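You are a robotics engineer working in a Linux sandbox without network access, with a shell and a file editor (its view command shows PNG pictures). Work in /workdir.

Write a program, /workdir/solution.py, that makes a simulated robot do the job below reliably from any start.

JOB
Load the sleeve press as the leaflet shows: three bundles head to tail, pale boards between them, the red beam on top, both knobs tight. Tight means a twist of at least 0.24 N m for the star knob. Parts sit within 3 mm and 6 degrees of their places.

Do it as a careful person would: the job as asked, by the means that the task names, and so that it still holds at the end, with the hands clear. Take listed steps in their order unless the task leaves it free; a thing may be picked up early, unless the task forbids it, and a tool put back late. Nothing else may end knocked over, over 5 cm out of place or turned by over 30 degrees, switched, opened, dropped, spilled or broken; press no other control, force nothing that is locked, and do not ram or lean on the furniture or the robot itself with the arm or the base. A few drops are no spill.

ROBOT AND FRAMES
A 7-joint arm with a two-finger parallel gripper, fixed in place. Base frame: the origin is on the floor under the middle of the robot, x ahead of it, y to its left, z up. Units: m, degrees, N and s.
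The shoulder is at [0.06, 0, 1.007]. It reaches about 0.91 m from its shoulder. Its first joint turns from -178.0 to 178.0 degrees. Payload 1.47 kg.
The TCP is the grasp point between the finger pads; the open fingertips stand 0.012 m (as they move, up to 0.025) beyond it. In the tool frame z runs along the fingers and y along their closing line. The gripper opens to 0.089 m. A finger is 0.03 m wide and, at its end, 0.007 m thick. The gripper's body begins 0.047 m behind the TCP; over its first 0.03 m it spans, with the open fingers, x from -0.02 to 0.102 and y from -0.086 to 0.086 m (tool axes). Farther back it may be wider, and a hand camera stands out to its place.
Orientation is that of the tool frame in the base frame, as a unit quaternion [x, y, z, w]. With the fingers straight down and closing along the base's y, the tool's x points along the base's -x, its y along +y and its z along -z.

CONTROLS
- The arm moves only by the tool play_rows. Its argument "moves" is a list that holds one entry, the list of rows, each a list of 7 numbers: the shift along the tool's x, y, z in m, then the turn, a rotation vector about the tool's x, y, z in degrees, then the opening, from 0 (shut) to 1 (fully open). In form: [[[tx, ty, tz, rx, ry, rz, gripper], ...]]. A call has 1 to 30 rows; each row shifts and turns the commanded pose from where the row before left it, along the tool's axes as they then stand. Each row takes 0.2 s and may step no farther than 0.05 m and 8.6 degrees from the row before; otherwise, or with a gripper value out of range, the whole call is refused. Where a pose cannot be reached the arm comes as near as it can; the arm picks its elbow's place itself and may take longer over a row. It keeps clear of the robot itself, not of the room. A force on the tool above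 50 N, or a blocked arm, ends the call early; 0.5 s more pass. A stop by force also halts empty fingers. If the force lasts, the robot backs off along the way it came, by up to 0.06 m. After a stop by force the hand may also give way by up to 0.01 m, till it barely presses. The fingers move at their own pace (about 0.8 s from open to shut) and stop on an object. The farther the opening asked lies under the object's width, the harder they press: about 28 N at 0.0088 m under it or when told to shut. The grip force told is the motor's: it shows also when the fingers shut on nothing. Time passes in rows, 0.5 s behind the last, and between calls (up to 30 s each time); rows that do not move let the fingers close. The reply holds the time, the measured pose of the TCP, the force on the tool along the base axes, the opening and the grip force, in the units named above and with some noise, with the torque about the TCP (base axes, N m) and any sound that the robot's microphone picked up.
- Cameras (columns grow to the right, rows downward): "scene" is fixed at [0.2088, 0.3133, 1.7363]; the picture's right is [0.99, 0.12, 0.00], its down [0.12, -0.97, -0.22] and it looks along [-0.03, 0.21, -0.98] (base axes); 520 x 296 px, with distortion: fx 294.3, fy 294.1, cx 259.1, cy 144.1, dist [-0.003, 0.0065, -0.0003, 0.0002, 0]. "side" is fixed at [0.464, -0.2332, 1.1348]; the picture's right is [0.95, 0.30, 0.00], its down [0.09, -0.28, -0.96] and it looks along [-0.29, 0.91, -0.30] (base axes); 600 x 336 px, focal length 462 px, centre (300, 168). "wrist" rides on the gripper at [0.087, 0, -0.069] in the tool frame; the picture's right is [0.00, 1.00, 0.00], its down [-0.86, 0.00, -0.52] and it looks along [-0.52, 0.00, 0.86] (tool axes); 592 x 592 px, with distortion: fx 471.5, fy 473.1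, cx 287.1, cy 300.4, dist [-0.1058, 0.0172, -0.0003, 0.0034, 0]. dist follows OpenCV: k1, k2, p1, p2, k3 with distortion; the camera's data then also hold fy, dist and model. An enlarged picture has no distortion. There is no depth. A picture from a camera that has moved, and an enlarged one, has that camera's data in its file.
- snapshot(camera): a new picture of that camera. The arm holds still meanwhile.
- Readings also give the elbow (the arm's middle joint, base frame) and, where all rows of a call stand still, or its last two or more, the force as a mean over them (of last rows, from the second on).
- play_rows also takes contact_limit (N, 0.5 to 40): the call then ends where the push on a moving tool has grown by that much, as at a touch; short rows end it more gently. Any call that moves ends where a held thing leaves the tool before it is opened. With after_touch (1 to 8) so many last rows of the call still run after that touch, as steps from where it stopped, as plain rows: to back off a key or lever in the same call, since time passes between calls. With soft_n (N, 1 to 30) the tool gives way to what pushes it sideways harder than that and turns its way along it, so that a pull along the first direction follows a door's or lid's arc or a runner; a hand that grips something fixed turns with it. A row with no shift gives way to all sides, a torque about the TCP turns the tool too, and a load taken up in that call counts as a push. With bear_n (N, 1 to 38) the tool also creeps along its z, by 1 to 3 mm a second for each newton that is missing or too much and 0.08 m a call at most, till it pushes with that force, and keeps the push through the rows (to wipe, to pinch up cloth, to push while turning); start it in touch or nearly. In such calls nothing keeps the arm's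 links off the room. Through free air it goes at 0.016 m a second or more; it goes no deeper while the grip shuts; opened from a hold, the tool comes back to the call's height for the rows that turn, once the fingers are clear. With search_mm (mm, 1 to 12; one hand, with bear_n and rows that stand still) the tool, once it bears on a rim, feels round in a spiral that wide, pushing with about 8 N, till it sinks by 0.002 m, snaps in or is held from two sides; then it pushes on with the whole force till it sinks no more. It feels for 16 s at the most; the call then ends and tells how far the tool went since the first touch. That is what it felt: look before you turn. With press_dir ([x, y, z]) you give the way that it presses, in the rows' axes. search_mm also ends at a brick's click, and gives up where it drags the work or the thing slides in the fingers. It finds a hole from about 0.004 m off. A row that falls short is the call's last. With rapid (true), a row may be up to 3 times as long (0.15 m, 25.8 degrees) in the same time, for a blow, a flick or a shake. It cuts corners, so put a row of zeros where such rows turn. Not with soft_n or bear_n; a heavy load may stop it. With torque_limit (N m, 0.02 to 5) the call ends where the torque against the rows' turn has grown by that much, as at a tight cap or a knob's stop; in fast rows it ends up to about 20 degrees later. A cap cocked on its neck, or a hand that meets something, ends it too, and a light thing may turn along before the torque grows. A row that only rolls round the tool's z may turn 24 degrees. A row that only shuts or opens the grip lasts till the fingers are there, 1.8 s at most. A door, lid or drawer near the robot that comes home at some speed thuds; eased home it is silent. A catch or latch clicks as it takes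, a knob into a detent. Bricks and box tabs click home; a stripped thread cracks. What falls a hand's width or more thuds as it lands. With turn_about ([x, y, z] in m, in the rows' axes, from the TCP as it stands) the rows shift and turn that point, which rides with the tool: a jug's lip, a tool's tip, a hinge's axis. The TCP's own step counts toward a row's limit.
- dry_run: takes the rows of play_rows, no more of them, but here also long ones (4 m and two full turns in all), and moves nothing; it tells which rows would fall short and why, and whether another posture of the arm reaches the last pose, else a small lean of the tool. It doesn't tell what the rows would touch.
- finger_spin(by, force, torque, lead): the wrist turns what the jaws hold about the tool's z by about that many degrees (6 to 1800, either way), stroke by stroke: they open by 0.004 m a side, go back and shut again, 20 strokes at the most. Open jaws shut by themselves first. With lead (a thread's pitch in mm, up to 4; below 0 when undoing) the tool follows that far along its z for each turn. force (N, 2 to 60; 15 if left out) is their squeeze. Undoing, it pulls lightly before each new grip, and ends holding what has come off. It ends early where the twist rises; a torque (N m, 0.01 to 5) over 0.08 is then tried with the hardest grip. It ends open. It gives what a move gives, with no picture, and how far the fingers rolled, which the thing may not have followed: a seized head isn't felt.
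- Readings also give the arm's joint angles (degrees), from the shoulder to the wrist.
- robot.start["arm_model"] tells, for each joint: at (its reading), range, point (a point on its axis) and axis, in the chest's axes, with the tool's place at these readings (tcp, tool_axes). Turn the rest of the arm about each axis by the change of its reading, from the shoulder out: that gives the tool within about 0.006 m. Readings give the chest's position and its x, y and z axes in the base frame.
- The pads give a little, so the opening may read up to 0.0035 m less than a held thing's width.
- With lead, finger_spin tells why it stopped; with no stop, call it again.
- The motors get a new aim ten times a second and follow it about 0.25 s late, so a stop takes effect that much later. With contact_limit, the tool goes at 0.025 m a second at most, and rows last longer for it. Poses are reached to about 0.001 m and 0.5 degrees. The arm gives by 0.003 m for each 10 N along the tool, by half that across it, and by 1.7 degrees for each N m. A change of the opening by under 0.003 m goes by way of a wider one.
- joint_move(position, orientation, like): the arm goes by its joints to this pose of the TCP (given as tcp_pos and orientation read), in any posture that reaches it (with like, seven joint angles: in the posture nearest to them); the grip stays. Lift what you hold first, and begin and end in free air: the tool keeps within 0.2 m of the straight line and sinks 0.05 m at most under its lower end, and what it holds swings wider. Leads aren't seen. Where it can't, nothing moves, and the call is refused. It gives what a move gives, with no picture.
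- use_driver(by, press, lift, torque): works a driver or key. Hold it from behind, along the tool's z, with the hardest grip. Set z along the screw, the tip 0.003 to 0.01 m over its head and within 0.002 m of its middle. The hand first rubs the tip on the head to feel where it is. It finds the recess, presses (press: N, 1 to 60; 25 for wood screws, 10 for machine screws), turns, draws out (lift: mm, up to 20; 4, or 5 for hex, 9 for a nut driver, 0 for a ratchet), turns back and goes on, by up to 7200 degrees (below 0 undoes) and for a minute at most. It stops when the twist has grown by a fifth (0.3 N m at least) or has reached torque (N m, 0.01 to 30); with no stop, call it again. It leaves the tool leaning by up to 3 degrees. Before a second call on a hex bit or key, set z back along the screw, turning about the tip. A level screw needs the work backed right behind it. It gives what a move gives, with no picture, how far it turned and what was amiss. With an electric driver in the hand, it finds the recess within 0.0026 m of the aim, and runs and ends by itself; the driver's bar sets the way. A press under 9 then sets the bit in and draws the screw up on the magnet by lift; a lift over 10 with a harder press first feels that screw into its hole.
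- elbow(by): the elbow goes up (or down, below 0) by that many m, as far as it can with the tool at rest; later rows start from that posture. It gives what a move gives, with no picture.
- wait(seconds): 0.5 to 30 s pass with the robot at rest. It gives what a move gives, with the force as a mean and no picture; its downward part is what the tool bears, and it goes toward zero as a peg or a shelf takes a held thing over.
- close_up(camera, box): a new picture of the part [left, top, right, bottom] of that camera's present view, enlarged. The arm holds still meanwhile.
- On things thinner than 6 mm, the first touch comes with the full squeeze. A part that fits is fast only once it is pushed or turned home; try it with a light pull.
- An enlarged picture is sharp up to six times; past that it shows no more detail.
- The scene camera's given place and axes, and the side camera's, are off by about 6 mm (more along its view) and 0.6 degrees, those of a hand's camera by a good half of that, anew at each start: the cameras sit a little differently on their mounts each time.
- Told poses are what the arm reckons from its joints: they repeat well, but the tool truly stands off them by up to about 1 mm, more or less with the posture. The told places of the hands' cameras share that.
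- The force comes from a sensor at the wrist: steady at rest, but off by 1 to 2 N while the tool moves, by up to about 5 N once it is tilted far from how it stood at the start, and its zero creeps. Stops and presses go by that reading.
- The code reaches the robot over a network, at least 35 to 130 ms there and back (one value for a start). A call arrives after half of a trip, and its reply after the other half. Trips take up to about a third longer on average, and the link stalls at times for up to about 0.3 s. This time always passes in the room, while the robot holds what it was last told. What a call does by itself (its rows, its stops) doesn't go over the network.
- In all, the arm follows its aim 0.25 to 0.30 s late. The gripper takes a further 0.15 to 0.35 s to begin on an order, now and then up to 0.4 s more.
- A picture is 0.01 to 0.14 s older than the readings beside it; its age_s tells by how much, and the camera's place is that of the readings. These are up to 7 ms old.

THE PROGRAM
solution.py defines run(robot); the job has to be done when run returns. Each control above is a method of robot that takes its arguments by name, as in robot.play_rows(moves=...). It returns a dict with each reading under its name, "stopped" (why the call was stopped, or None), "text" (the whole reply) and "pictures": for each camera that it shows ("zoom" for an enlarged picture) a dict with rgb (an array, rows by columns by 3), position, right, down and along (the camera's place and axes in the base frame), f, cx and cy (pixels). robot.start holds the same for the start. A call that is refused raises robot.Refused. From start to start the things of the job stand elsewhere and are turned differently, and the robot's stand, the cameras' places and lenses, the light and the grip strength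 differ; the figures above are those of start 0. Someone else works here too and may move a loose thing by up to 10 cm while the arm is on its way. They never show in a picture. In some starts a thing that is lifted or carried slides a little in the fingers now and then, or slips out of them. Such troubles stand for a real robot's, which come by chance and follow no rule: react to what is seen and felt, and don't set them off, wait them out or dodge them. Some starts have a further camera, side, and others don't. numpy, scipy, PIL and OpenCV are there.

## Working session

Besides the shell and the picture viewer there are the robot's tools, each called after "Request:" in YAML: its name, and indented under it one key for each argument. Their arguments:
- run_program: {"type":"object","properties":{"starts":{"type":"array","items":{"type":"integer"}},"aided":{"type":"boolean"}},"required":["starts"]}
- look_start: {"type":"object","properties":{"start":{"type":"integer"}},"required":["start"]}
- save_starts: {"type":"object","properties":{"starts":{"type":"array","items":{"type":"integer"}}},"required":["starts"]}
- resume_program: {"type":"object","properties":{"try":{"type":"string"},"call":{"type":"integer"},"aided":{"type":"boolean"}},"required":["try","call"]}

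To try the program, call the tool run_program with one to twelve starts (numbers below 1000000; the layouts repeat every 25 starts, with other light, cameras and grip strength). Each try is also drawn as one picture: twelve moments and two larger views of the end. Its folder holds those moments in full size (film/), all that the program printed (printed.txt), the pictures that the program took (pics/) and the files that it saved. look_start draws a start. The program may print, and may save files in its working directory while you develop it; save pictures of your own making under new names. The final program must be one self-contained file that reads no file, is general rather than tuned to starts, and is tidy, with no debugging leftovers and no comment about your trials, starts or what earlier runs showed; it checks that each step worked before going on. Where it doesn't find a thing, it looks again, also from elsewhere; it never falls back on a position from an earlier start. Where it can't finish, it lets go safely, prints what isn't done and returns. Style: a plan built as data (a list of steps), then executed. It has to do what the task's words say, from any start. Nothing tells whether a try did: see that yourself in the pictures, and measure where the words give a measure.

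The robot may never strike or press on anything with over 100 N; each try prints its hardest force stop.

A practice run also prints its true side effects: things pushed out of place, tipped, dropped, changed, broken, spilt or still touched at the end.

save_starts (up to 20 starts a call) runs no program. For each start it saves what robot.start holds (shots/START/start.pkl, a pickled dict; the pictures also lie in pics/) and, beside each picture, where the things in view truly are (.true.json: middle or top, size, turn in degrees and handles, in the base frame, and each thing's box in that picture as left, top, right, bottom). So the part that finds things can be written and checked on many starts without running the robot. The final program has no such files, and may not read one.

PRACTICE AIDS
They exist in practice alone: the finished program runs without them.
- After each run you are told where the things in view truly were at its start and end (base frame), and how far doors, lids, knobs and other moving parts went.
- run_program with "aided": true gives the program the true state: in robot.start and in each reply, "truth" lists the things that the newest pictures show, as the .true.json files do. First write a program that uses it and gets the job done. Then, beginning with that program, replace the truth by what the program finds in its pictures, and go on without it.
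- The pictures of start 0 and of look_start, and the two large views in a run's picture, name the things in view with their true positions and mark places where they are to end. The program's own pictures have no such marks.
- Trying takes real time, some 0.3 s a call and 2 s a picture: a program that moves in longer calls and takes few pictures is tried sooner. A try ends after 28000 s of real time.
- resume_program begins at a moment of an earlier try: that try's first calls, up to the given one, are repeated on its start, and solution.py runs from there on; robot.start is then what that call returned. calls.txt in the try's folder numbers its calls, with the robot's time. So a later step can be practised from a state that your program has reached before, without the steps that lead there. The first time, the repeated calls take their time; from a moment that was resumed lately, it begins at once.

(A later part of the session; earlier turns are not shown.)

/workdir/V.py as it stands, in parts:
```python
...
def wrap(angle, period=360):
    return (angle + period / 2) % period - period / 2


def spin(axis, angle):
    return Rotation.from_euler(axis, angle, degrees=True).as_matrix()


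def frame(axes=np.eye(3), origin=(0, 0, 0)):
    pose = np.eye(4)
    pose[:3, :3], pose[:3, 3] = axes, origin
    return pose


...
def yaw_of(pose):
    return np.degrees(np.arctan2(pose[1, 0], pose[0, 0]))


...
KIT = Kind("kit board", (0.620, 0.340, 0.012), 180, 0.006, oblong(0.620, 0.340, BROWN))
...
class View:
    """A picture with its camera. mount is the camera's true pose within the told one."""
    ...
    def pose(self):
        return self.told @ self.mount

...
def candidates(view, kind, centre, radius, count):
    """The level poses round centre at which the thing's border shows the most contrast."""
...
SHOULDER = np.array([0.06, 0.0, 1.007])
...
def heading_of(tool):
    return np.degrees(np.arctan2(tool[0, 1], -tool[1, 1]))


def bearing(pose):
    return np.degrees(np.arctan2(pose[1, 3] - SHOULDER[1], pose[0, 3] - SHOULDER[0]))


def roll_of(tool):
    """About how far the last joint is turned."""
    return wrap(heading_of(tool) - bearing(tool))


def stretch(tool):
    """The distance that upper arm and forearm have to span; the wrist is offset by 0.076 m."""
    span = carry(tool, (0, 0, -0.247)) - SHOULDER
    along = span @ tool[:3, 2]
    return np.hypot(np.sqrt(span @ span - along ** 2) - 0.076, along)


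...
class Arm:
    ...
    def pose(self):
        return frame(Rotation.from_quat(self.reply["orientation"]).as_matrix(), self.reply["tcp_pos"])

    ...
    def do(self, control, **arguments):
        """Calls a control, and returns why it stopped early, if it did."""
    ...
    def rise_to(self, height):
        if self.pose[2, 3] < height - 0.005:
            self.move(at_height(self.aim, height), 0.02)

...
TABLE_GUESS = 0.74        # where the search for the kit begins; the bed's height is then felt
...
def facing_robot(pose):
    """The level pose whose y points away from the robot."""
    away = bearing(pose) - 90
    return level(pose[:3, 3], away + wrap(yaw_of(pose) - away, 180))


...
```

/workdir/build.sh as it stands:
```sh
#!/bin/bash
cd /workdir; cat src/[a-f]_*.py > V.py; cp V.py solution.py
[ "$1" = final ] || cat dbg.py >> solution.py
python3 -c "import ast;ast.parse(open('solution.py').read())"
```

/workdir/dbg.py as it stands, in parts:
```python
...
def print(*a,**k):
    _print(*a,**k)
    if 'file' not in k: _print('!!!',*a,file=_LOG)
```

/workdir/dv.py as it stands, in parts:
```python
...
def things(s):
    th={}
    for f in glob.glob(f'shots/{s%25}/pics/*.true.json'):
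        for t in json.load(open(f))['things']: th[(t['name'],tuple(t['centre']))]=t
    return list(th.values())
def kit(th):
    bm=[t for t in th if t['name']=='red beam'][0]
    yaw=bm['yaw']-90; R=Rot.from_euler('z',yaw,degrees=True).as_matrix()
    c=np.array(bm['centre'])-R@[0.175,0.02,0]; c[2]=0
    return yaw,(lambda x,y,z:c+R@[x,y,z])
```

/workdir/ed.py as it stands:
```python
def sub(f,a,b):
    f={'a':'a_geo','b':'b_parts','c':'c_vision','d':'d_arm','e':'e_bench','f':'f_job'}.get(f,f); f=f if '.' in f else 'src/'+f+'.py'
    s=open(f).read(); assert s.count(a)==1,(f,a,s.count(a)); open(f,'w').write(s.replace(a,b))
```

Request:
run_program:
  starts: [71012,52007,83008,40021,914020,6001,27016,330018,12004,605024,48010,777013]

```text
start 71012: the program ran to its end; ended at 890 s after 337 calls; force stops 0; side effects: none; picture: runs/038_start71012/film.png
truly, at the start (base frame, m): yellow strapped bundle middle [0.054, 0.564, 0.762], turned -42.0 degrees; pale pressing board middle [0.122, 0.733, 0.767], turned 45.0 degrees; yellow strapped bundle middle [0.202, 0.416, 0.762], turned 10.0 degrees; pale pressing board middle [0.182, 0.673, 0.767], turned 45.0 degrees; yellow strapped bundle middle [0.323, 0.295, 0.762], turned -41.0 degrees; red beam middle [0.431, 0.424, 0.77], turned 45.0 degrees; star knob middle [0.44, 0.322, 0.762], turned 111.0 degrees; star knob middle [0.497, 0.4, 0.762], turned -111.0 degrees; iron press bed middle [0.293, 0.534, 0.816], turned -45.0 degrees; press kit board middle [0.272, 0.513, 0.751], turned -45.0 degrees
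truly, at the end (base frame, m): yellow strapped bundle middle [0.294, 0.535, 0.778], turned -45.0 degrees; pale pressing board middle [0.294, 0.535, 0.823], turned 135.0 degrees; yellow strapped bundle middle [0.294, 0.535, 0.808], turned 135.0 degrees; pale pressing board middle [0.294, 0.536, 0.793], turned 135.0 degrees; yellow strapped bundle middle [0.294, 0.536, 0.838], turned -45.0 degrees; red beam middle [0.293, 0.535, 0.856], turned 135.0 degrees; star knob middle [0.36, 0.468, 0.875], turned -103.0 degrees; star knob middle [0.227, 0.601, 0.875], turned 3.0 degrees; iron press bed middle [0.294, 0.534, 0.816], turned -45.0 degrees; press kit board middle [0.272, 0.513, 0.751], turned -45.0 degrees; press leaflet middle [0.392, 0.827, 0.873], turned -41.0 degrees
set a knob on the right rod: the part slipped out of the fingers
The press is loaded and both knobs are tight.

start 52007: the program ran to its end; ended at 802 s after 295 calls; force stops 0; side effects: none; picture: runs/038_start52007/film.png
truly, at the start (base frame, m): yellow strapped bundle middle [0.125, 0.634, 0.762], turned -42.0 degrees; pale pressing board middle [0.193, 0.804, 0.767], turned 45.0 degrees; yellow strapped bundle middle [0.286, 0.492, 0.762], turned -158.0 degrees; pale pressing board middle [0.253, 0.744, 0.767], turned 45.0 degrees; yellow strapped bundle middle [0.394, 0.366, 0.762], turned -41.0 degrees; red beam middle [0.502, 0.495, 0.77], turned 45.0 degrees; star knob middle [0.527, 0.4, 0.762], turned -45.0 degrees; star knob middle [0.587, 0.46, 0.762], turned -45.0 degrees
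truly, at the end (base frame, m): yellow strapped bundle middle [0.365, 0.606, 0.778], turned -45.0 degrees; pale pressing board middle [0.365, 0.606, 0.823], turned 135.0 degrees; yellow strapped bundle middle [0.364, 0.605, 0.808], turned 135.0 degrees; pale pressing board middle [0.365, 0.605, 0.793], turned 135.0 degrees; yellow strapped bundle middle [0.364, 0.606, 0.838], turned -45.0 degrees; red beam middle [0.365, 0.606, 0.857], turned 135.0 degrees; star knob middle [0.431, 0.539, 0.875], turned 27.0 degrees; star knob middle [0.298, 0.671, 0.875], turned 73.0 degrees; iron press bed middle [0.364, 0.605, 0.816], turned -45.0 degrees; press kit board middle [0.343, 0.584, 0.751], turned -45.0 degrees; press leaflet middle [0.645, 0.79, 0.873], turned -45.0 degrees
set a knob on the left rod: the knob isn't seen as it was
The press is loaded and both knobs are tight.

start 83008: the program ran to its end; ended at 817 s after 292 calls; force stops 0; side effects: none; picture: runs/038_start83008/film.png
truly, at the start (base frame, m): yellow strapped bundle middle [0.125, 0.634, 0.762], turned -42.0 degrees; pale pressing board middle [0.193, 0.804, 0.767], turned 45.0 degrees; yellow strapped bundle middle [0.26, 0.5, 0.762], turned -47.0 degrees; pale pressing board middle [0.253, 0.744, 0.767], turned 45.0 degrees; yellow strapped bundle middle [0.394, 0.366, 0.762], turned -41.0 degrees; red beam middle [0.502, 0.495, 0.77], turned 45.0 degrees; star knob middle [0.527, 0.4, 0.762], turned -45.0 degrees; star knob middle [0.587, 0.46, 0.762], turned -45.0 degrees
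truly, at the end (base frame, m): yellow strapped bundle middle [0.364, 0.605, 0.778], turned -45.0 degrees; pale pressing board middle [0.364, 0.605, 0.823], turned 134.0 degrees; yellow strapped bundle middle [0.364, 0.605, 0.808], turned 134.0 degrees; pale pressing board middle [0.364, 0.605, 0.793], turned 135.0 degrees; yellow strapped bundle middle [0.363, 0.606, 0.838], turned -45.0 degrees; red beam middle [0.364, 0.605, 0.857], turned 135.0 degrees; star knob middle [0.298, 0.671, 0.875], turned 76.0 degrees; star knob middle [0.43, 0.538, 0.875], turned 24.0 degrees; iron press bed middle [0.364, 0.604, 0.816], turned -45.0 degrees; press kit board middle [0.343, 0.583, 0.751], turned -45.0 degrees; press leaflet middle [0.501, 0.875, 0.873], turned -52.0 degrees
The press is loaded and both knobs are tight.

start 40021: the program ran to its end; ended at 722 s after 262 calls; force stops 0; side effects: none; picture: runs/038_start40021/film.png
truly, at the start (base frame, m): yellow strapped bundle middle [0.161, 0.599, 0.762], turned -42.0 degrees; pale pressing board middle [0.228, 0.769, 0.767], turned 45.0 degrees; yellow strapped bundle middle [0.295, 0.465, 0.762], turned -47.0 degrees; pale pressing board middle [0.289, 0.709, 0.767], turned 45.0 degrees; yellow strapped bundle middle [0.429, 0.33, 0.762], turned -41.0 degrees; red beam middle [0.537, 0.46, 0.77], turned 45.0 degrees; star knob middle [0.562, 0.364, 0.762], turned -45.0 degrees; star knob middle [0.622, 0.424, 0.762], turned -45.0 degrees; iron press bed middle [0.4, 0.569, 0.816], turned -45.0 degrees; press kit board middle [0.378, 0.548, 0.751], turned -45.0 degrees
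truly, at the end (base frame, m): yellow strapped bundle middle [0.4, 0.57, 0.778], turned -45.0 degrees; pale pressing board middle [0.4, 0.57, 0.823], turned 135.0 degrees; yellow strapped bundle middle [0.4, 0.57, 0.808], turned 135.0 degrees; pale pressing board middle [0.401, 0.57, 0.793], turned 135.0 degrees; yellow strapped bundle middle [0.4, 0.571, 0.838], turned -45.0 degrees; red beam middle [0.4, 0.57, 0.856], turned 135.0 degrees; star knob middle [0.334, 0.636, 0.875], turned 57.0 degrees; star knob middle [0.466, 0.503, 0.875], turned 35.0 degrees; iron press bed middle [0.4, 0.57, 0.816], turned -45.0 degrees; press kit board middle [0.378, 0.548, 0.751], turned -45.0 degrees; press leaflet middle [0.625, 0.769, 0.873], turned -34.0 degrees
The press is loaded and both knobs are tight.

start 914020: the program ran to its end; ended at 907 s after 358 calls; force stops 0; side effects: none; picture: runs/038_start914020/film.png
truly, at the start (base frame, m): yellow strapped bundle middle [0.387, 0.41, 0.762], turned -87.0 degrees; pale pressing board middle [0.555, 0.482, 0.767], turned 0.0 degrees; yellow strapped bundle middle [0.397, 0.217, 0.762], turned -154.0 degrees; pale pressing board middle [0.555, 0.397, 0.767], turned 0.0 degrees; yellow strapped bundle middle [0.387, 0.03, 0.762], turned -86.0 degrees; red beam middle [0.555, 0.045, 0.77], turned 0.0 degrees; star knob middle [0.505, -0.04, 0.762], turned -90.0 degrees; star knob middle [0.59, -0.04, 0.762], turned -90.0 degrees; iron press bed middle [0.535, 0.22, 0.816], turned -90.0 degrees; press kit board middle [0.505, 0.22, 0.751], turned -90.0 degrees; press leaflet middle [0.817, 0.131, 0.873], turned -93.0 degrees
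truly, at the end (base frame, m): yellow strapped bundle middle [0.536, 0.22, 0.778], turned -90.0 degrees; pale pressing board middle [0.535, 0.22, 0.823], turned 90.0 degrees; yellow strapped bundle middle [0.535, 0.22, 0.808], turned 90.0 degrees; pale pressing board middle [0.536, 0.221, 0.793], turned 90.0 degrees; yellow strapped bundle middle [0.536, 0.221, 0.838], turned -90.0 degrees; red beam middle [0.536, 0.22, 0.857], turned 90.0 degrees; star knob middle [0.536, 0.314, 0.875], turned 38.0 degrees; star knob middle [0.535, 0.126, 0.875], turned 9.0 degrees; iron press bed middle [0.535, 0.22, 0.816], turned -90.0 degrees; press kit board middle [0.505, 0.22, 0.751], turned -90.0 degrees; press leaflet middle [0.817, 0.131, 0.873], turned -93.0 degrees
lay the first bundle, wide end to the right: the part slipped out of the fingers
lay the first bundle, wide end to the right: the part slipped out of the fingers
lay the second board: the part slipped out of the fingers
The press is loaded and both knobs are tight.

start 6001: the program ran to its end; ended at 70 s after 80 calls; force stops 0; side effects: none; picture: runs/038_start6001/film.png
truly, at the start (base frame, m): yellow strapped bundle middle [0.437, 0.51, 0.762], turned -87.0 degrees; pale pressing board middle [0.605, 0.582, 0.767], turned 0.0 degrees; yellow strapped bundle middle [0.437, 0.32, 0.762], turned -92.0 degrees; pale pressing board middle [0.605, 0.497, 0.767], turned 0.0 degrees; yellow strapped bundle middle [0.437, 0.13, 0.762], turned -86.0 degrees; red beam middle [0.605, 0.145, 0.77], turned 0.0 degrees; star knob middle [0.548, 0.043, 0.762], turned -24.0 degrees; star knob middle [0.651, 0.048, 0.762], turned -136.0 degrees
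truly, at the end (base frame, m): yellow strapped bundle middle [0.437, 0.51, 0.762], turned -87.0 degrees; pale pressing board middle [0.605, 0.582, 0.767], turned 0.0 degrees; yellow strapped bundle middle [0.437, 0.32, 0.762], turned -92.0 degrees; pale pressing board middle [0.605, 0.497, 0.767], turned 0.0 degrees; yellow strapped bundle middle [0.437, 0.13, 0.762], turned -86.0 degrees; red beam middle [0.605, 0.145, 0.77], turned 0.0 degrees; star knob middle [0.548, 0.043, 0.762], turned -24.0 degrees; star knob middle [0.651, 0.048, 0.762], turned -136.0 degrees; iron press bed middle [0.585, 0.32, 0.816], turned -90.0 degrees; press kit board middle [0.555, 0.32, 0.751], turned -90.0 degrees
find the press: a pose was out of reach
find the press: a pose was out of reach
find the press: a pose was out of reach
find the press: a pose was out of reach
find the press: a pose was out of reach
find the press: a pose was out of reach
find the press: a pose was out of reach
find the press: a pose was out of reach
find the press: a pose was out of reach
find the press: a pose was out of reach
Not done: find the press; feel the bed's height; measure the press; lay the first bundle, wide end to the right; lay the first board; lay the second bundle, wide end to the left; lay the second board; lay the third bundle, wide end to the right; lay the red beam; set a knob on the left rod; run the left knob down; set a knob on the right rod; run the right knob down; tighten the right knob; tighten the left knob; check that the right knob is still tight; check that the left knob is still tight; take the hand away

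start 27016: the program ran to its end; ended at 808 s after 303 calls; force stops 0; side effects: none; picture: runs/038_start27016/film.png
truly, at the start (base frame, m): yellow strapped bundle middle [0.064, 0.6, 0.762], turned -52.0 degrees; pale pressing board middle [0.158, 0.769, 0.767], turned 45.0 degrees; yellow strapped bundle middle [0.224, 0.465, 0.762], turned -47.0 degrees; pale pressing board middle [0.218, 0.709, 0.767], turned 45.0 degrees; yellow strapped bundle middle [0.359, 0.33, 0.762], turned -41.0 degrees; red beam middle [0.467, 0.46, 0.77], turned 45.0 degrees; star knob middle [0.491, 0.364, 0.762], turned -45.0 degrees; star knob middle [0.535, 0.425, 0.762], turned -22.0 degrees; press kit board middle [0.308, 0.548, 0.751], turned -45.0 degrees; iron press bed middle [0.329, 0.569, 0.816], turned -45.0 degrees
truly, at the end (base frame, m): yellow strapped bundle middle [0.33, 0.571, 0.778], turned -45.0 degrees; pale pressing board middle [0.329, 0.57, 0.823], turned 135.0 degrees; yellow strapped bundle middle [0.329, 0.57, 0.808], turned 135.0 degrees; pale pressing board middle [0.329, 0.57, 0.793], turned 135.0 degrees; yellow strapped bundle middle [0.329, 0.57, 0.838], turned -45.0 degrees; red beam middle [0.329, 0.57, 0.856], turned 135.0 degrees; star knob middle [0.395, 0.503, 0.875], turned 71.0 degrees; star knob middle [0.263, 0.636, 0.875], turned 86.0 degrees; iron press bed middle [0.329, 0.57, 0.816], turned -45.0 degrees; press kit board middle [0.308, 0.548, 0.751], turned -45.0 degrees; press leaflet middle [0.593, 0.755, 0.873], turned -49.0 degrees
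set a knob on the right rod: the part slipped out of the fingers
The press is loaded and both knobs are tight.

start 330018: the program ran to its end; ended at 790 s after 289 calls; force stops 0; side effects: none; picture: runs/038_start330018/film.png
truly, at the start (base frame, m): yellow strapped bundle middle [-0.016, 0.564, 0.762], turned -42.0 degrees; pale pressing board middle [0.052, 0.733, 0.767], turned 45.0 degrees; yellow strapped bundle middle [0.165, 0.405, 0.762], turned 44.0 degrees; pale pressing board middle [0.112, 0.673, 0.767], turned 45.0 degrees; yellow strapped bundle middle [0.252, 0.295, 0.762], turned -41.0 degrees; red beam middle [0.361, 0.424, 0.77], turned 45.0 degrees; star knob middle [0.372, 0.321, 0.762], turned 162.0 degrees; star knob middle [0.445, 0.389, 0.762], turned -45.0 degrees; press kit board middle [0.202, 0.513, 0.751], turned -45.0 degrees; iron press bed middle [0.223, 0.534, 0.816], turned -45.0 degrees
truly, at the end (base frame, m): yellow strapped bundle middle [0.224, 0.534, 0.778], turned -45.0 degrees; pale pressing board middle [0.223, 0.535, 0.823], turned 135.0 degrees; yellow strapped bundle middle [0.223, 0.535, 0.808], turned 135.0 degrees; pale pressing board middle [0.223, 0.534, 0.793], turned 135.0 degrees; yellow strapped bundle middle [0.223, 0.535, 0.838], turned -45.0 degrees; red beam middle [0.223, 0.535, 0.856], turned 135.0 degrees; star knob middle [0.157, 0.601, 0.875], turned -74.0 degrees; star knob middle [0.289, 0.468, 0.875], turned 31.0 degrees; iron press bed middle [0.223, 0.534, 0.816], turned -45.0 degrees; press kit board middle [0.202, 0.513, 0.751], turned -45.0 degrees; press leaflet middle [0.498, 0.693, 0.873], turned -39.0 degrees
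lay the third bundle, wide end to the right: the part slipped out of the fingers
The press is loaded and both knobs are tight.

start 12004: the program ran to its end; ended at 743 s after 258 calls; force stops 0; side effects: none; picture: runs/038_start12004/film.png
truly, at the start (base frame, m): yellow strapped bundle middle [0.387, 0.46, 0.762], turned -87.0 degrees; pale pressing board middle [0.555, 0.532, 0.767], turned 0.0 degrees; yellow strapped bundle middle [0.387, 0.27, 0.762], turned -92.0 degrees; pale pressing board middle [0.555, 0.447, 0.767], turned 0.0 degrees; yellow strapped bundle middle [0.387, 0.08, 0.762], turned -86.0 degrees; red beam middle [0.555, 0.095, 0.77], turned 0.0 degrees; star knob middle [0.505, 0.01, 0.762], turned -90.0 degrees; star knob middle [0.59, 0.01, 0.762], turned -90.0 degrees; iron press bed middle [0.535, 0.27, 0.816], turned -90.0 degrees; press kit board middle [0.505, 0.27, 0.751], turned -90.0 degrees; press leaflet middle [0.817, 0.142, 0.873], turned -95.0 degrees
truly, at the end (base frame, m): yellow strapped bundle middle [0.536, 0.271, 0.778], turned -90.0 degrees; pale pressing board middle [0.536, 0.27, 0.823], turned 90.0 degrees; yellow strapped bundle middle [0.535, 0.271, 0.808], turned 90.0 degrees; pale pressing board middle [0.536, 0.27, 0.793], turned 90.0 degrees; yellow strapped bundle middle [0.536, 0.27, 0.838], turned -90.0 degrees; red beam middle [0.535, 0.271, 0.856], turned 90.0 degrees; star knob middle [0.535, 0.364, 0.875], turned 26.0 degrees; star knob middle [0.535, 0.176, 0.875], turned -12.0 degrees; iron press bed middle [0.535, 0.27, 0.816], turned -90.0 degrees; press kit board middle [0.505, 0.27, 0.751], turned -90.0 degrees; press leaflet middle [0.817, 0.142, 0.873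], turned -95.0 degrees
The press is loaded and both knobs are tight.

start 605024: the program ran to its end; ended at 752 s after 269 calls; force stops 0; side effects: none; picture: runs/038_start605024/film.png
truly, at the start (base frame, m): yellow strapped bundle middle [0.054, 0.634, 0.762], turned -42.0 degrees; pale pressing board middle [0.122, 0.804, 0.767], turned 45.0 degrees; yellow strapped bundle middle [0.177, 0.51, 0.762], turned 15.0 degrees; pale pressing board middle [0.182, 0.744, 0.767], turned 45.0 degrees; yellow strapped bundle middle [0.323, 0.366, 0.762], turned -41.0 degrees; red beam middle [0.431, 0.495, 0.77], turned 45.0 degrees; star knob middle [0.456, 0.4, 0.762], turned -45.0 degrees; star knob middle [0.516, 0.46, 0.762], turned -45.0 degrees; press kit board middle [0.272, 0.583, 0.751], turned -45.0 degrees; iron press bed middle [0.293, 0.605, 0.816], turned -45.0 degrees
truly, at the end (base frame, m): yellow strapped bundle middle [0.294, 0.605, 0.778], turned -45.0 degrees; pale pressing board middle [0.294, 0.605, 0.823], turned 135.0 degrees; yellow strapped bundle middle [0.294, 0.606, 0.808], turned 135.0 degrees; pale pressing board middle [0.294, 0.606, 0.793], turned 135.0 degrees; yellow strapped bundle middle [0.293, 0.606, 0.838], turned -45.0 degrees; red beam middle [0.294, 0.606, 0.856], turned 135.0 degrees; star knob middle [0.227, 0.672, 0.875], turned 73.0 degrees; star knob middle [0.36, 0.539, 0.875], turned 31.0 degrees; iron press bed middle [0.294, 0.605, 0.816], turned -45.0 degrees; press kit board middle [0.272, 0.584, 0.751], turned -45.0 degrees; press leaflet middle [0.57, 0.747, 0.873], turned -36.0 degrees
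The press is loaded and both knobs are tight.

start 48010: the program ran to its end; ended at 757 s after 265 calls; force stops 0; side effects: none; picture: runs/038_start48010/film.png
truly, at the start (base frame, m): yellow strapped bundle middle [0.09, 0.528, 0.762], turned -42.0 degrees; pale pressing board middle [0.158, 0.698, 0.767], turned 45.0 degrees; yellow strapped bundle middle [0.224, 0.394, 0.762], turned -47.0 degrees; pale pressing board middle [0.218, 0.638, 0.767], turned 45.0 degrees; yellow strapped bundle middle [0.359, 0.26, 0.762], turned -41.0 degrees; red beam middle [0.467, 0.389, 0.77], turned 45.0 degrees; star knob middle [0.491, 0.293, 0.762], turned -45.0 degrees; star knob middle [0.552, 0.354, 0.762], turned -45.0 degrees; press kit board middle [0.308, 0.477, 0.751], turned -45.0 degrees
truly, at the end (base frame, m): yellow strapped bundle middle [0.33, 0.5, 0.778], turned -45.0 degrees; pale pressing board middle [0.329, 0.5, 0.823], turned 135.0 degrees; yellow strapped bundle middle [0.329, 0.499, 0.808], turned 135.0 degrees; pale pressing board middle [0.329, 0.499, 0.793], turned 135.0 degrees; yellow strapped bundle middle [0.329, 0.5, 0.838], turned -45.0 degrees; red beam middle [0.329, 0.5, 0.856], turned 135.0 degrees; star knob middle [0.263, 0.565, 0.875], turned 76.0 degrees; star knob middle [0.395, 0.432, 0.875], turned 48.0 degrees; iron press bed middle [0.329, 0.499, 0.816], turned -45.0 degrees; press kit board middle [0.308, 0.477, 0.751], turned -45.0 degrees; press leaflet middle [0.456, 0.769, 0.873], turned -44.0 degrees
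The press is loaded and both knobs are tight.

start 777013: the program ran to its end; ended at 775 s after 268 calls; force stops 0; side effects: none; picture: runs/038_start777013/film.png
truly, at the start (base frame, m): yellow strapped bundle middle [0.019, 0.599, 0.762], turned -42.0 degrees; pale pressing board middle [0.087, 0.769, 0.767], turned 45.0 degrees; yellow strapped bundle middle [0.153, 0.465, 0.762], turned -47.0 degrees; pale pressing board middle [0.147, 0.709, 0.767], turned 45.0 degrees; yellow strapped bundle middle [0.288, 0.33, 0.762], turned -41.0 degrees; red beam middle [0.396, 0.46, 0.77], turned 45.0 degrees; star knob middle [0.435, 0.37, 0.762], turned -118.0 degrees; star knob middle [0.481, 0.424, 0.762], turned -45.0 degrees
truly, at the end (base frame, m): yellow strapped bundle middle [0.259, 0.57, 0.778], turned -45.0 degrees; pale pressing board middle [0.258, 0.57, 0.823], turned 135.0 degrees; yellow strapped bundle middle [0.258, 0.57, 0.808], turned 135.0 degrees; pale pressing board middle [0.258, 0.57, 0.793], turned 135.0 degrees; yellow strapped bundle middle [0.258, 0.571, 0.838], turned -45.0 degrees; red beam middle [0.258, 0.57, 0.856], turned 135.0 degrees; star knob middle [0.324, 0.503, 0.875], turned -36.0 degrees; star knob middle [0.192, 0.636, 0.875], turned 68.0 degrees; iron press bed middle [0.258, 0.569, 0.816], turned -45.0 degrees; press kit board middle [0.237, 0.548, 0.751], turned -45.0 degrees; press leaflet middle [0.533, 0.709, 0.873], turned -39.0 degrees
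The press is loaded and both knobs are tight.
```

```bash
cd /workdir && head -12 runs/038_start6001/calls.txt | cut -c1-260; ls runs/038_start6001/pics | grep png | tr '\n' ' '; cat runs/038_start6001/pics/001_scene.json | head -c 900; cat dv.py | head -30
```

```text
1 0.1 s snapshot
2 5.0 s play_rows
3 5.8 s play_rows
4 6.6 s play_rows
5 7.4 s play_rows
6 8.2 s play_rows
7 9.0 s play_rows
8 10.1 s wait
9 10.1 s snapshot
10 11.7 s play_rows
11 12.5 s play_rows
12 13.3 s play_rows
000_scene.png 000_side.png 000_wrist.png 001_scene.png 010_scene.png 019_scene.png 028_scene.png 037_scene.png 046_scene.png 055_scene.png 064_scene.png 073_scene.png 082_scene.png {"position": [0.3926, 0.1917, 1.7595], "right": [0.8573, -0.5147, 0.0], "down": [-0.5084, -0.8467, -0.1571], "along": [0.0809, 0.1347, -0.9876], "f": 318.4, "cx": 259.1, "cy": 144.1, "fy": 318.2, "dist": [-0.003, 0.0065, -0.0003, 0.0002, 0], "model": "radial", "age_s": 0.036}import json,glob,pickle,numpy as np,cv2
from scipy.spatial.transform import Rotation as Rot
def loadpic(f):
    c=json.load(open(f[:-4]+'.json'))
    c['rgb']=cv2.imread(f)[:,:,::-1].copy()
    return c
def run15():
    for d in sorted(glob.glob('runs/015_start*')):
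        L=json.load(open(d+'/log.json')); P=sorted(glob.glob(d+'/pics/*wrist.png'))[1:]
        yield d,[(e,loadpic(p)) for e,p in zip(L,P)]
def things(s):
    th={}
    for f in glob.glob(f'shots/{s%25}/pics/*.true.json'):
        for t in json.load(open(f))['things']: th[(t['name'],tuple(t['centre']))]=t
    return list(th.values())
def kit(th):
    bm=[t for t in th if t['name']=='red beam'][0]
    yaw=bm['yaw']-90; R=Rot.from_euler('z',yaw,degrees=True).as_matrix()
    c=np.array(bm['centre'])-R@[0.175,0.02,0]; c[2]=0
    return yaw,(lambda x,y,z:c+R@[x,y,z])
```

View /workdir/runs/038_start6001/film.png

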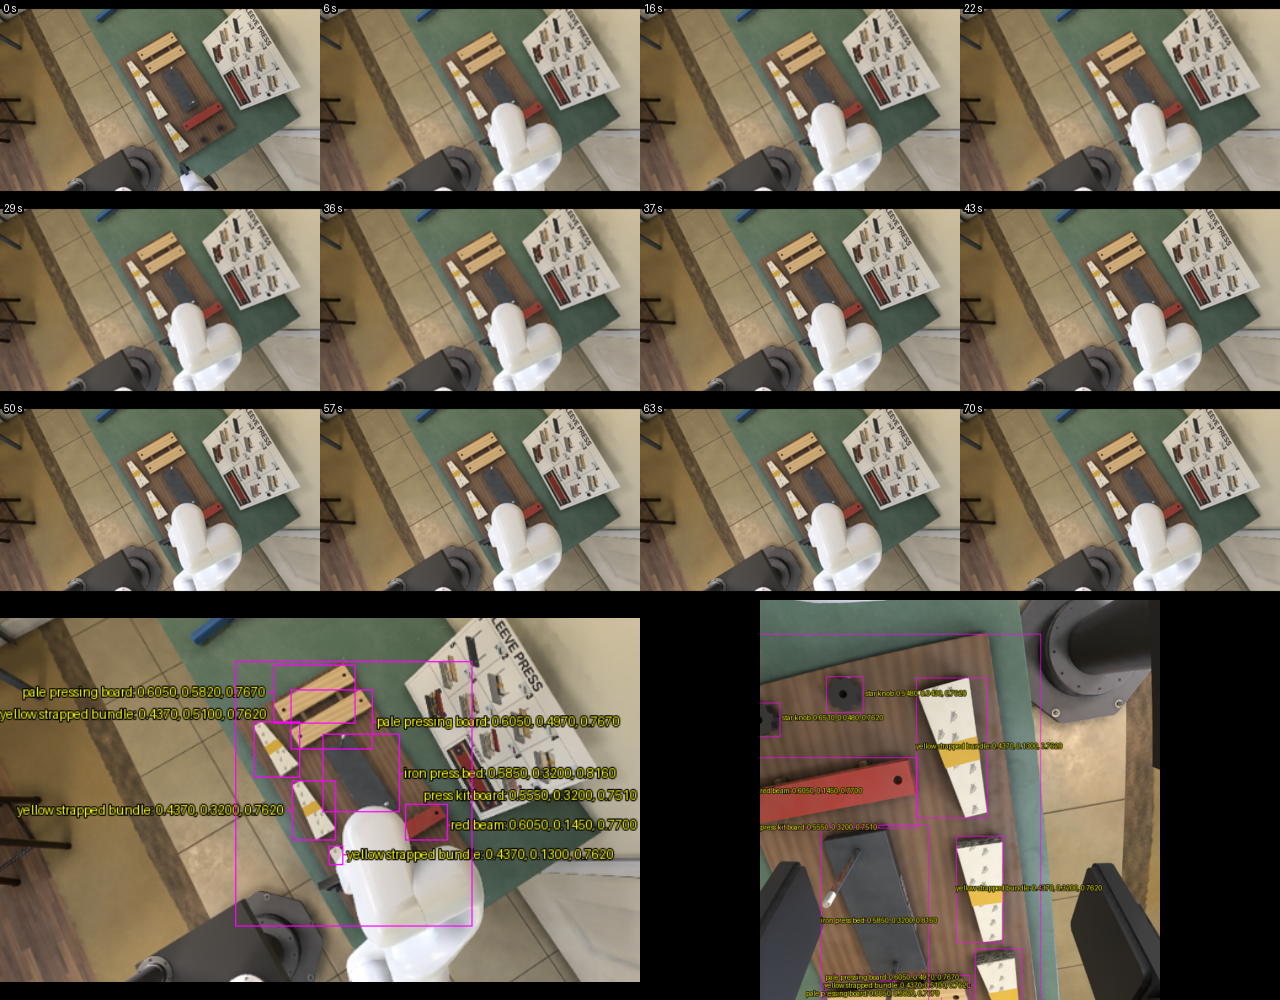

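Request:
save_starts:
  starts: [6001]

```text
shots/6001: start.pkl, pics/000_scene.true.json, pics/000_wrist.true.json, pics/000_side.true.json
```

```bash
cd /workdir && cat > t35.py <<'EOF'
import pickle,glob,numpy as np
from V import *
np.set_printoptions(precision=2,suppress=True,linewidth=200)
for f in sorted(glob.glob('shots/*/start.pkl'),key=lambda f:int(f.split('/')[1])):
    s=pickle.load(open(f,'rb')); p=frame(Rotation.from_quat(s['orientation']).as_matrix(),s['tcp_pos'])
    print(f.split('/')[1],s['tcp_pos'],'bearing %.0f heading %.0f roll %.0f'%(bearing(p),heading_of(p),roll_of(p)),s['joint angles'])
print([ (j['range']) for j in s['arm_model']['joints']] if 'joints' in s['arm_model'] else s['arm_model'])
EOF
python3 t35.py
```

```text
0 [0.0714, 0.4681, 1.0219] bearing 89 heading 180 roll 91 [87.6, -1.9, 1.0, 110.1, 0.0, 71.9, -91.4]
1 [0.3947, 0.1481, 1.0423] bearing 24 heading 180 roll 156 [72.6, -29.8, -38.8, 125.5, -18.5, 79.1, -138.7]
2 [0.3244, 0.3767, 1.0939] bearing 55 heading -180 roll 125 [54.2, -3.4, 0.7, 100.0, 0.0, 83.4, -125.1]
3 [0.4822, 0.2149, 1.0017] bearing 27 heading -180 roll 153 [26.1, -0.4, 0.9, 111.5, 0.0, 68.9, -153.0]
4 [0.3738, 0.2732, 1.0776] bearing 41 heading -180 roll 139 [44.3, -12.2, -2.9, 111.7, -0.6, 80.6, -138.5]
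5 [0.4155, 0.0578, 1.0878] bearing 9 heading 180 roll 171 [82.7, -43.8, -48.6, 117.3, -31.3, 94.3, -139.2]
6 [-0.1405, 0.5117, 1.0573] bearing 111 heading 180 roll 69 [110.9, 14.3, 0.5, 84.2, -0.1, 81.5, -68.5]
7 [0.3675, 0.1344, 1.0168] bearing 24 heading 180 roll 156 [65.4, -34.4, -33.2, 134.3, -18.6, 76.3, -138.4]
8 [0.3954, 0.3591, 1.0411] bearing 47 heading 180 roll 133 [46.4, 2.3, 0.6, 102.1, 0.0, 75.6, -133.0]
9 [-0.0121, 0.3778, 1.0946] bearing 101 heading 180 roll 79 [99.7, -17.9, 0.9, 114.2, 0.3, 83.7, -79.4]
10 [0.2038, 0.3215, 1.0079] bearing 66 heading 180 roll 114 [67.1, -24.2, -1.1, 133.7, -0.4, 70.6, -113.7]
11 [0.0617, 0.4711, 1.0002] bearing 90 heading 180 roll 90 [89.5, -0.9, 0.3, 112.5, 0.0, 68.4, -90.2]
12 [0.4717, 0.25, 0.9997] bearing 31 heading 180 roll 149 [22.6, 1.2, 8.8, 110.1, -0.3, 68.7, -148.4]
13 [-0.1032, 0.447, 1.0367] bearing 110 heading 180 roll 70 [109.7, -0.7, 0.3, 106.2, 0.0, 74.4, -70.0]
14 [0.3849, 0.2571, 1.0548] bearing 38 heading -180 roll 142 [42.0, -12.6, -3.2, 115.8, -0.7, 76.8, -141.1]
15 [0.0445, 0.4497, 1.0851] bearing 92 heading 180 roll 88 [91.7, -5.6, 0.3, 103.7, 0.0, 81.9, -88.1]
16 [0.3277, 0.3495, 1.0696] bearing 53 heading 180 roll 127 [51.8, -7.6, 0.7, 108.4, 0.1, 79.2, -127.5]
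17 [0.408, 0.3248, 1.0482] bearing 43 heading 180 roll 137 [42.8, -0.7, 0.2, 104.4, 0.0, 76.3, -137.0]
18 [0.3675, 0.3355, 1.0808] bearing 47 heading 180 roll 133 [45.8, -4.6, 1.6, 103.4, 0.1, 81.2, -132.6]
19 [0.2918, 0.3451, 1.0843] bearing 56 heading 180 roll 124 [55.1, -12.2, 0.9, 110.6, 0.2, 81.6, -124.1]
20 [0.463, -0.005, 1.0129] bearing -1 heading 180 roll -179 [81.7, -43.9, -62.5, 121.6, -38.3, 84.0, -147.6]
21 [0.1048, 0.4513, 1.0484] bearing 84 heading 180 roll 96 [81.8, -5.0, 2.5, 109.1, 0.2, 75.9, -95.8]
22 [0.2269, 0.2962, 1.0242] bearing 61 heading -180 roll 120 [61.2, -27.1, -0.5, 133.2, -0.2, 73.9, -119.4]
23 [0.2035, 0.3606, 1.005] bearing 68 heading 180 roll 112 [69.3, -17.0, -0.9, 128.1, -0.3, 68.9, -111.4]
24 [0.3662, 0.219, 1.0906] bearing 36 heading 180 roll 144 [48.8, -20.1, -10.8, 116.4, -3.6, 83.3, -140.8]
6001 [0.3914, -0.008, 1.0597] bearing -1 heading -180 roll -179 [53.4, -40.4, -38.8, 127.4, -24.0, 86.6, -156.6]
{'at': [53.42, -40.43, -38.84, 127.37, -24.02, 86.56, -156.59], 'range': [[-175.0, 175.0], [-116.0, 118.0], [-175.0, 175.0], [-3.0, 181.0], [-175.0, 175.0], [-95.0, 178.0], [-175.0, 175.0]], 'point': [[0.06, 0.0, 0.0], [0.06, 0.0, 0.0], [-0.0532, -0.1526, 0.223], [-0.0082, -0.1472, 0.2496], [0.3219, -0.0383, 0.2995], [0.3219, -0.0383, 0.2995], [0.3915, -0.0081, 0.2024]], 'axis': [[0.0, 0.0, 1.0], [-0.8031, 0.5959, 0.0], [-0.3864, -0.5208, 0.7612], [-0.341, 0.8475, 0.4067], [0.9156, 0.3975, -0.0605], [-0.3982, 0.9173, 0.0003], [-0.0006, 0.0001, -1.0]], 'slides': [False, False, False, False, False, False, False], 'tcp': [0.3914, -0.008, 0.0526], 'tool_axes': [[-1.0, -0.0009, 0.0006], [-0.0009, 1.0, 0.0001], [-0.0006, 0.0001, -1.0]]}
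```

```bash
cd /workdir && cat > /tmp/e3.py <<'EOF'
from ed import sub
sub('d','''        """Returns to the usual posture if the elbow has wandered off or the wrist has flipped over."""
        joints = self.reply["joint angles"]
        if abs(joints[2]) > 40 or joints[5] < 0:
            self.rise_to(height + 0.06)
            with suppress(Setback):      # where that is refused, it is tried again from the next pose
                self.do("joint_move", position=self.reply["tcp_pos"], orientation=self.reply["orientation"],
                        like=[float(bearing(self.pose)), 10, 0, 110, 0, 50, float(-roll_of(self.pose))])
''','''        """Returns to the usual posture if the elbow has wandered off, the wrist has flipped over,
        or the hand is rolled so far that only the last joint's reading tells the way back."""
        joints, roll = self.reply["joint angles"], roll_of(self.pose)
        if abs(joints[2]) > 40 or joints[5] < 0 or max(map(abs, (roll, joints[6], roll + joints[6]))) > 165:
            self.rise_to(height + 0.06)
            wanted = roll if abs(roll) < 120 else np.copysign(120, -joints[6])
            axes = Rotation.from_matrix(spin("z", wanted - roll) @ self.pose[:3, :3])
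            with suppress(Setback):      # where that is refused, it is tried again from the next pose
                self.do("joint_move", position=self.reply["tcp_pos"], orientation=axes.as_quat().tolist(),
                        like=[float(bearing(self.pose)), 10, 0, 110, 0, 50, float(-wanted)])
''')
EOF
PYTHONPATH=. python3 /tmp/e3.py && ./build.sh
python3 - <<'EOF'
import glob,re,numpy as np
# how often would the new trigger fire in ordinary work, and with what postures do unwinds happen?
n=t=0; big=[]
for d in glob.glob('/workdir/runs/03[67]_*'):
    L=[l for l in open(d+'/dbg.txt') if ' J[' in l]
    for i,l in enumerate(L):
        J=eval(re.search(r'J(\[.*?\])',l)[1]); n+=1
        if abs(J[6])>165: big.append((d[-4:],l.split()[2],J))
        if 'joint_move' in l and abs(J[6])>120: print(d[-4:],l[:150])
print(n,len(big),big[:8])
EOF
```

```text
3002   2 t3 unwind<travel<face joint_move  [254.1 -71.9 264.4 | h-90.8 t-0.1] w88.7 F[0.1, 0.1, 0.3] J[37, -17, -26, 121, -7, 74, -166] S0.425 

3020   2 t2 unwind<travel<face joint_move  [125.0 -125.4 257.3 | h-90.8 t0.0] w88.8 F[0.0, 0.0, 0.3] J[44, -22, -25, 127, -10, 74, -156] S0.400 

3001   2 t2 unwind<travel<face joint_move  [181.9 -149.6 238.3 | h-90.7 t0.0] w88.8 F[-0.1, 0.0, 0.1] J[41, -15, -22, 125, -6, 69, -158] S0.411 

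4833 7 [('3002', 'unwind<travel<face', [37, -17, -26, 121, -7, 74, -166]), ('3022', 'turn_knob<run_down<carry_out', [64, 30, -10, 88, 6, 63, 166]), ('3023', 'turn_knob<run_down<carry_out', [84, 40, -9, 72, 5, 69, 168]), ('3018', 'turn_knob<run_down<carry_out', [83, 30, -3, 87, 2, 64, 176]), ('3009', 'turn_knob<run_down<carry_out', [75, 39, -10, 73, 8, 69, 166]), ('3003', 'turn_knob<run_down<carry_out', [85, 30, -5, 88, 2, 62, 169]), ('3017', 'turn_knob<run_down<carry_out', [68, 32, -9, 85, 5, 64, 167])]
```

Request:
save_starts:
  starts: [7001,7002,7004,7014,7020,7026,7027,7029,7039,7045,7051,7052,7054,7064,7070,7076,7077,7079,7089,7095]

```text
shots/7001: start.pkl, pics/000_scene.true.json, pics/000_wrist.true.json, pics/000_side.true.json
shots/7002: start.pkl, pics/000_scene.true.json, pics/000_wrist.true.json, pics/000_side.true.json
shots/7004: start.pkl, pics/000_scene.true.json, pics/000_wrist.true.json, pics/000_side.true.json
shots/7014: start.pkl, pics/000_scene.true.json, pics/000_wrist.true.json, pics/000_side.true.json
shots/7020: start.pkl, pics/000_scene.true.json, pics/000_wrist.true.json, pics/000_side.true.json
shots/7026: start.pkl, pics/000_scene.true.json, pics/000_wrist.true.json, pics/000_side.true.json
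shots/7027: start.pkl, pics/000_scene.true.json, pics/000_wrist.true.json, pics/000_side.true.json
shots/7029: start.pkl, pics/000_scene.true.json, pics/000_wrist.true.json, pics/000_side.true.json
shots/7039: start.pkl, pics/000_scene.true.json, pics/000_wrist.true.json, pics/000_side.true.json
shots/7045: start.pkl, pics/000_scene.true.json, pics/000_wrist.true.json, pics/000_side.true.json
shots/7051: start.pkl, pics/000_scene.true.json, pics/000_wrist.true.json, pics/000_side.true.json
shots/7052: start.pkl, pics/000_scene.true.json, pics/000_wrist.true.json, pics/000_side.true.json
shots/7054: start.pkl, pics/000_scene.true.json, pics/000_wrist.true.json, pics/000_side.true.json
shots/7064: start.pkl, pics/000_scene.true.json, pics/000_wrist.true.json, pics/000_side.true.json
shots/7070: start.pkl, pics/000_scene.true.json, pics/000_wrist.true.json, pics/000_side.true.json
shots/7076: start.pkl, pics/000_scene.true.json, pics/000_wrist.true.json, pics/000_side.true.json
shots/7077: start.pkl, pics/000_scene.true.json, pics/000_wrist.true.json, pics/000_side.true.json
shots/7079: start.pkl, pics/000_scene.true.json, pics/000_wrist.true.json, pics/000_side.true.json
shots/7089: start.pkl, pics/000_scene.true.json, pics/000_wrist.true.json, pics/000_side.true.json
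shots/7095: start.pkl, pics/000_scene.true.json, pics/000_wrist.true.json, pics/000_side.true.json
```

Request:
save_starts:
  starts: [7101,7126,7151,7176,7120,7145,7170,7195,7105,7130,7155,7180,7107,7132,7157,7182,7103,7112,7106,7113]

```text
shots/7101: start.pkl, pics/000_scene.true.json, pics/000_wrist.true.json, pics/000_side.true.json
shots/7126: start.pkl, pics/000_scene.true.json, pics/000_wrist.true.json, pics/000_side.true.json
shots/7151: start.pkl, pics/000_scene.true.json, pics/000_wrist.true.json, pics/000_side.true.json
shots/7176: start.pkl, pics/000_scene.true.json, pics/000_wrist.true.json, pics/000_side.true.json
shots/7120: start.pkl, pics/000_scene.true.json, pics/000_wrist.true.json, pics/000_side.true.json
shots/7145: start.pkl, pics/000_scene.true.json, pics/000_wrist.true.json, pics/000_side.true.json
shots/7170: start.pkl, pics/000_scene.true.json, pics/000_wrist.true.json, pics/000_side.true.json
shots/7195: start.pkl, pics/000_scene.true.json, pics/000_wrist.true.json, pics/000_side.true.json
shots/7105: start.pkl, pics/000_scene.true.json, pics/000_wrist.true.json, pics/000_side.true.json
shots/7130: start.pkl, pics/000_scene.true.json, pics/000_wrist.true.json, pics/000_side.true.json
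shots/7155: start.pkl, pics/000_scene.true.json, pics/000_wrist.true.json, pics/000_side.true.json
shots/7180: start.pkl, pics/000_scene.true.json, pics/000_wrist.true.json, pics/000_side.true.json
shots/7107: start.pkl, pics/000_scene.true.json, pics/000_wrist.true.json, pics/000_side.true.json
shots/7132: start.pkl, pics/000_scene.true.json, pics/000_wrist.true.json, pics/000_side.true.json
shots/7157: start.pkl, pics/000_scene.true.json, pics/000_wrist.true.json, pics/000_side.true.json
shots/7182: start.pkl, pics/000_scene.true.json, pics/000_wrist.true.json, pics/000_side.true.json
shots/7103: start.pkl, pics/000_scene.true.json, pics/000_wrist.true.json, pics/000_side.true.json
shots/7112: start.pkl, pics/000_scene.true.json, pics/000_wrist.true.json, pics/000_side.true.json
shots/7106: start.pkl, pics/000_scene.true.json, pics/000_wrist.true.json, pics/000_side.true.json
shots/7113: start.pkl, pics/000_scene.true.json, pics/000_wrist.true.json, pics/000_side.true.json
```

Request:
save_starts:
  starts: [7200,7203,7206,7208,7209,7210,7211,7212,7213,7215,7216,7217,7218,7219,7221,7222,7223,7224,7231,7238]

```text
shots/7200: start.pkl, pics/000_scene.true.json, pics/000_wrist.true.json, pics/000_side.true.json
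shots/7203: start.pkl, pics/000_scene.true.json, pics/000_wrist.true.json, pics/000_side.true.json
shots/7206: start.pkl, pics/000_scene.true.json, pics/000_wrist.true.json, pics/000_side.true.json
shots/7208: start.pkl, pics/000_scene.true.json, pics/000_wrist.true.json, pics/000_side.true.json
shots/7209: start.pkl, pics/000_scene.true.json, pics/000_wrist.true.json, pics/000_side.true.json
shots/7210: start.pkl, pics/000_scene.true.json, pics/000_wrist.true.json, pics/000_side.true.json
shots/7211: start.pkl, pics/000_scene.true.json, pics/000_wrist.true.json, pics/000_side.true.json
shots/7212: start.pkl, pics/000_scene.true.json, pics/000_wrist.true.json, pics/000_side.true.json
shots/7213: start.pkl, pics/000_scene.true.json, pics/000_wrist.true.json, pics/000_side.true.json
shots/7215: start.pkl, pics/000_scene.true.json, pics/000_wrist.true.json, pics/000_side.true.json
shots/7216: start.pkl, pics/000_scene.true.json, pics/000_wrist.true.json, pics/000_side.true.json
shots/7217: start.pkl, pics/000_scene.true.json, pics/000_wrist.true.json, pics/000_side.true.json
shots/7218: start.pkl, pics/000_scene.true.json, pics/000_wrist.true.json, pics/000_side.true.json
shots/7219: start.pkl, pics/000_scene.true.json, pics/000_wrist.true.json, pics/000_side.true.json
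shots/7221: start.pkl, pics/000_scene.true.json, pics/000_wrist.true.json, pics/000_side.true.json
shots/7222: start.pkl, pics/000_scene.true.json, pics/000_wrist.true.json, pics/000_side.true.json
shots/7223: start.pkl, pics/000_scene.true.json, pics/000_wrist.true.json, pics/000_side.true.json
shots/7224: start.pkl, pics/000_scene.true.json, pics/000_wrist.true.json, pics/000_side.true.json
shots/7231: start.pkl, pics/000_scene.true.json, pics/000_wrist.true.json, pics/000_side.true.json
shots/7238: start.pkl, pics/000_scene.true.json, pics/000_wrist.true.json, pics/000_side.true.json
```

```bash
cd /workdir && cat > t36.py <<'EOF'
import pickle,glob,sys,numpy as np
from V import *
from dv import things,kit
rows=[]
for f in sorted(glob.glob('shots/*/start.pkl'),key=lambda f:int(f.split('/')[1])):
    n=int(f.split('/')[1])
    if n<int(sys.argv[1]): continue
    s=pickle.load(open(f,'rb')); p=frame(Rotation.from_quat(s['orientation']).as_matrix(),s['tcp_pos'])
    yaw,at=kit(things(n)); mid=at(0,-.03,0)
    c=candidates(View(s['pictures']['scene']),KIT,np.r_[SHOULDER[:2],TABLE_GUESS+KIT.size[2]],0.85,2)
    e=[(round(1000*np.hypot(*(k[:2,3]-mid[:2]))),round(wrap(yaw_of(facing_robot(k))-yaw))) for k in c]
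    J=np.round(s['joint angles']).astype(int).tolist(); r=roll_of(p)
    rows.append((n,e[0] if e else (999,999),r,p[2,3],stretch(p),bearing(p)))
    if abs(r)>160 or not e or e[0][0]>30 or abs(e[0][1])>4: print(n,'z%.2f bearing %.0f roll %.0f'%(p[2,3],bearing(p),r),J,e,list(s['pictures']))
print(len(rows),'kit error mm',np.percentile([r[1][0] for r in rows],[50,90,100]),'yaw',max(abs(r[1][1]) for r in rows),'z',min(r[3] for r in rows),'stretch',min(r[4] for r in rows),max(r[4] for r in rows),'bearing',min(r[5] for r in rows),max(r[5] for r in rows))
EOF
time python3 t36.py 6000
```

```text
6001 z1.06 bearing -1 roll -179 [53, -40, -39, 127, -24, 87, -157] [(9, 1), (94, 1)] ['scene', 'wrist', 'side']
7002 z1.07 bearing -1 roll -179 [75, -49, -49, 121, -35, 95, -145] [(10, -1), (112, -1)] ['scene', 'wrist', 'side']
7004 z1.05 bearing 15 roll 165 [86, -46, -49, 125, -33, 89, -133] [(14, 1), (108, 1)] ['scene', 'wrist', 'side']
7014 z1.09 bearing -2 roll -178 [90, -33, -70, 101, -31, 92, -157] [(9, 1), (96, 1)] ['scene', 'wrist', 'side']
7027 z1.06 bearing -11 roll -169 [-88, -45, 53, 119, 34, 92, 136] [(14, 1), (88, 1)] ['scene', 'wrist', 'side']
7029 z1.08 bearing -12 roll -168 [-33, -30, 16, 125, 8, 84, 160] [(6, 1), (90, 1)] ['scene', 'wrist', 'side']
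7045 z1.08 bearing 4 roll 176 [74, -48, -44, 122, -32, 96, -142] [(5, -1), (104, 1)] ['scene', 'wrist', 'side']
7051 z1.02 bearing -1 roll -179 [89, -36, -72, 113, -35, 81, -153] [(5, 1), (106, 1)] ['scene', 'wrist', 'side']
7079 z1.01 bearing 19 roll 161 [95, -33, -62, 121, -30, 78, -136] [(1, -1), (194, 90)] ['scene', 'wrist', 'side']
7101 z1.02 bearing -1 roll -179 [81, -46, -60, 121, -39, 87, -147] [(13, -1), (106, -1)] ['scene', 'wrist', 'side']
7120 z1.09 bearing -14 roll -166 [-35, -29, 16, 122, 8, 86, 158] [(4, 1), (110, 1)] ['scene', 'wrist', 'side']
7132 z1.00 bearing 14 roll 166 [88, -43, -58, 128, -36, 80, -135] [(7, 0), (97, 0)] ['scene', 'wrist', 'side']
7145 z1.08 bearing 12 roll 168 [79, -46, -43, 122, -30, 94, -136] [(5, -1), (98, 1)] ['scene', 'wrist', 'side']
61 kit error mm [10. 16. 22.] yaw 2 z 0.9937 stretch 0.3602239951363402 0.5268229861233534 bearing -22.31213629500168 113.0971701932486
real	0m43.382s
user	0m48.389s
sys	0m0.812s
```

```bash
cd /workdir && python3 t35.py | awk '$1>6000' | grep -E 'bearing -(1[3-9]|2)' | cut -c1-150
```

```text
7014 [0.5084, -0.0194, 1.0923] bearing -2 heading 180 roll -178 [89.7, -32.9, -69.6, 100.9, -30.6, 91.5, -157.3]
7089 [0.4416, -0.1566, 1.0959] bearing -22 heading 180 roll -158 [-45.8, -13.6, 20.3, 109.1, 4.7, 83.7, 153.4]
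7120 [0.3835, -0.0807, 1.0926] bearing -14 heading -180 roll -166 [-35.1, -29.3, 15.6, 122.5, 7.5, 85.8, 157.9]
```

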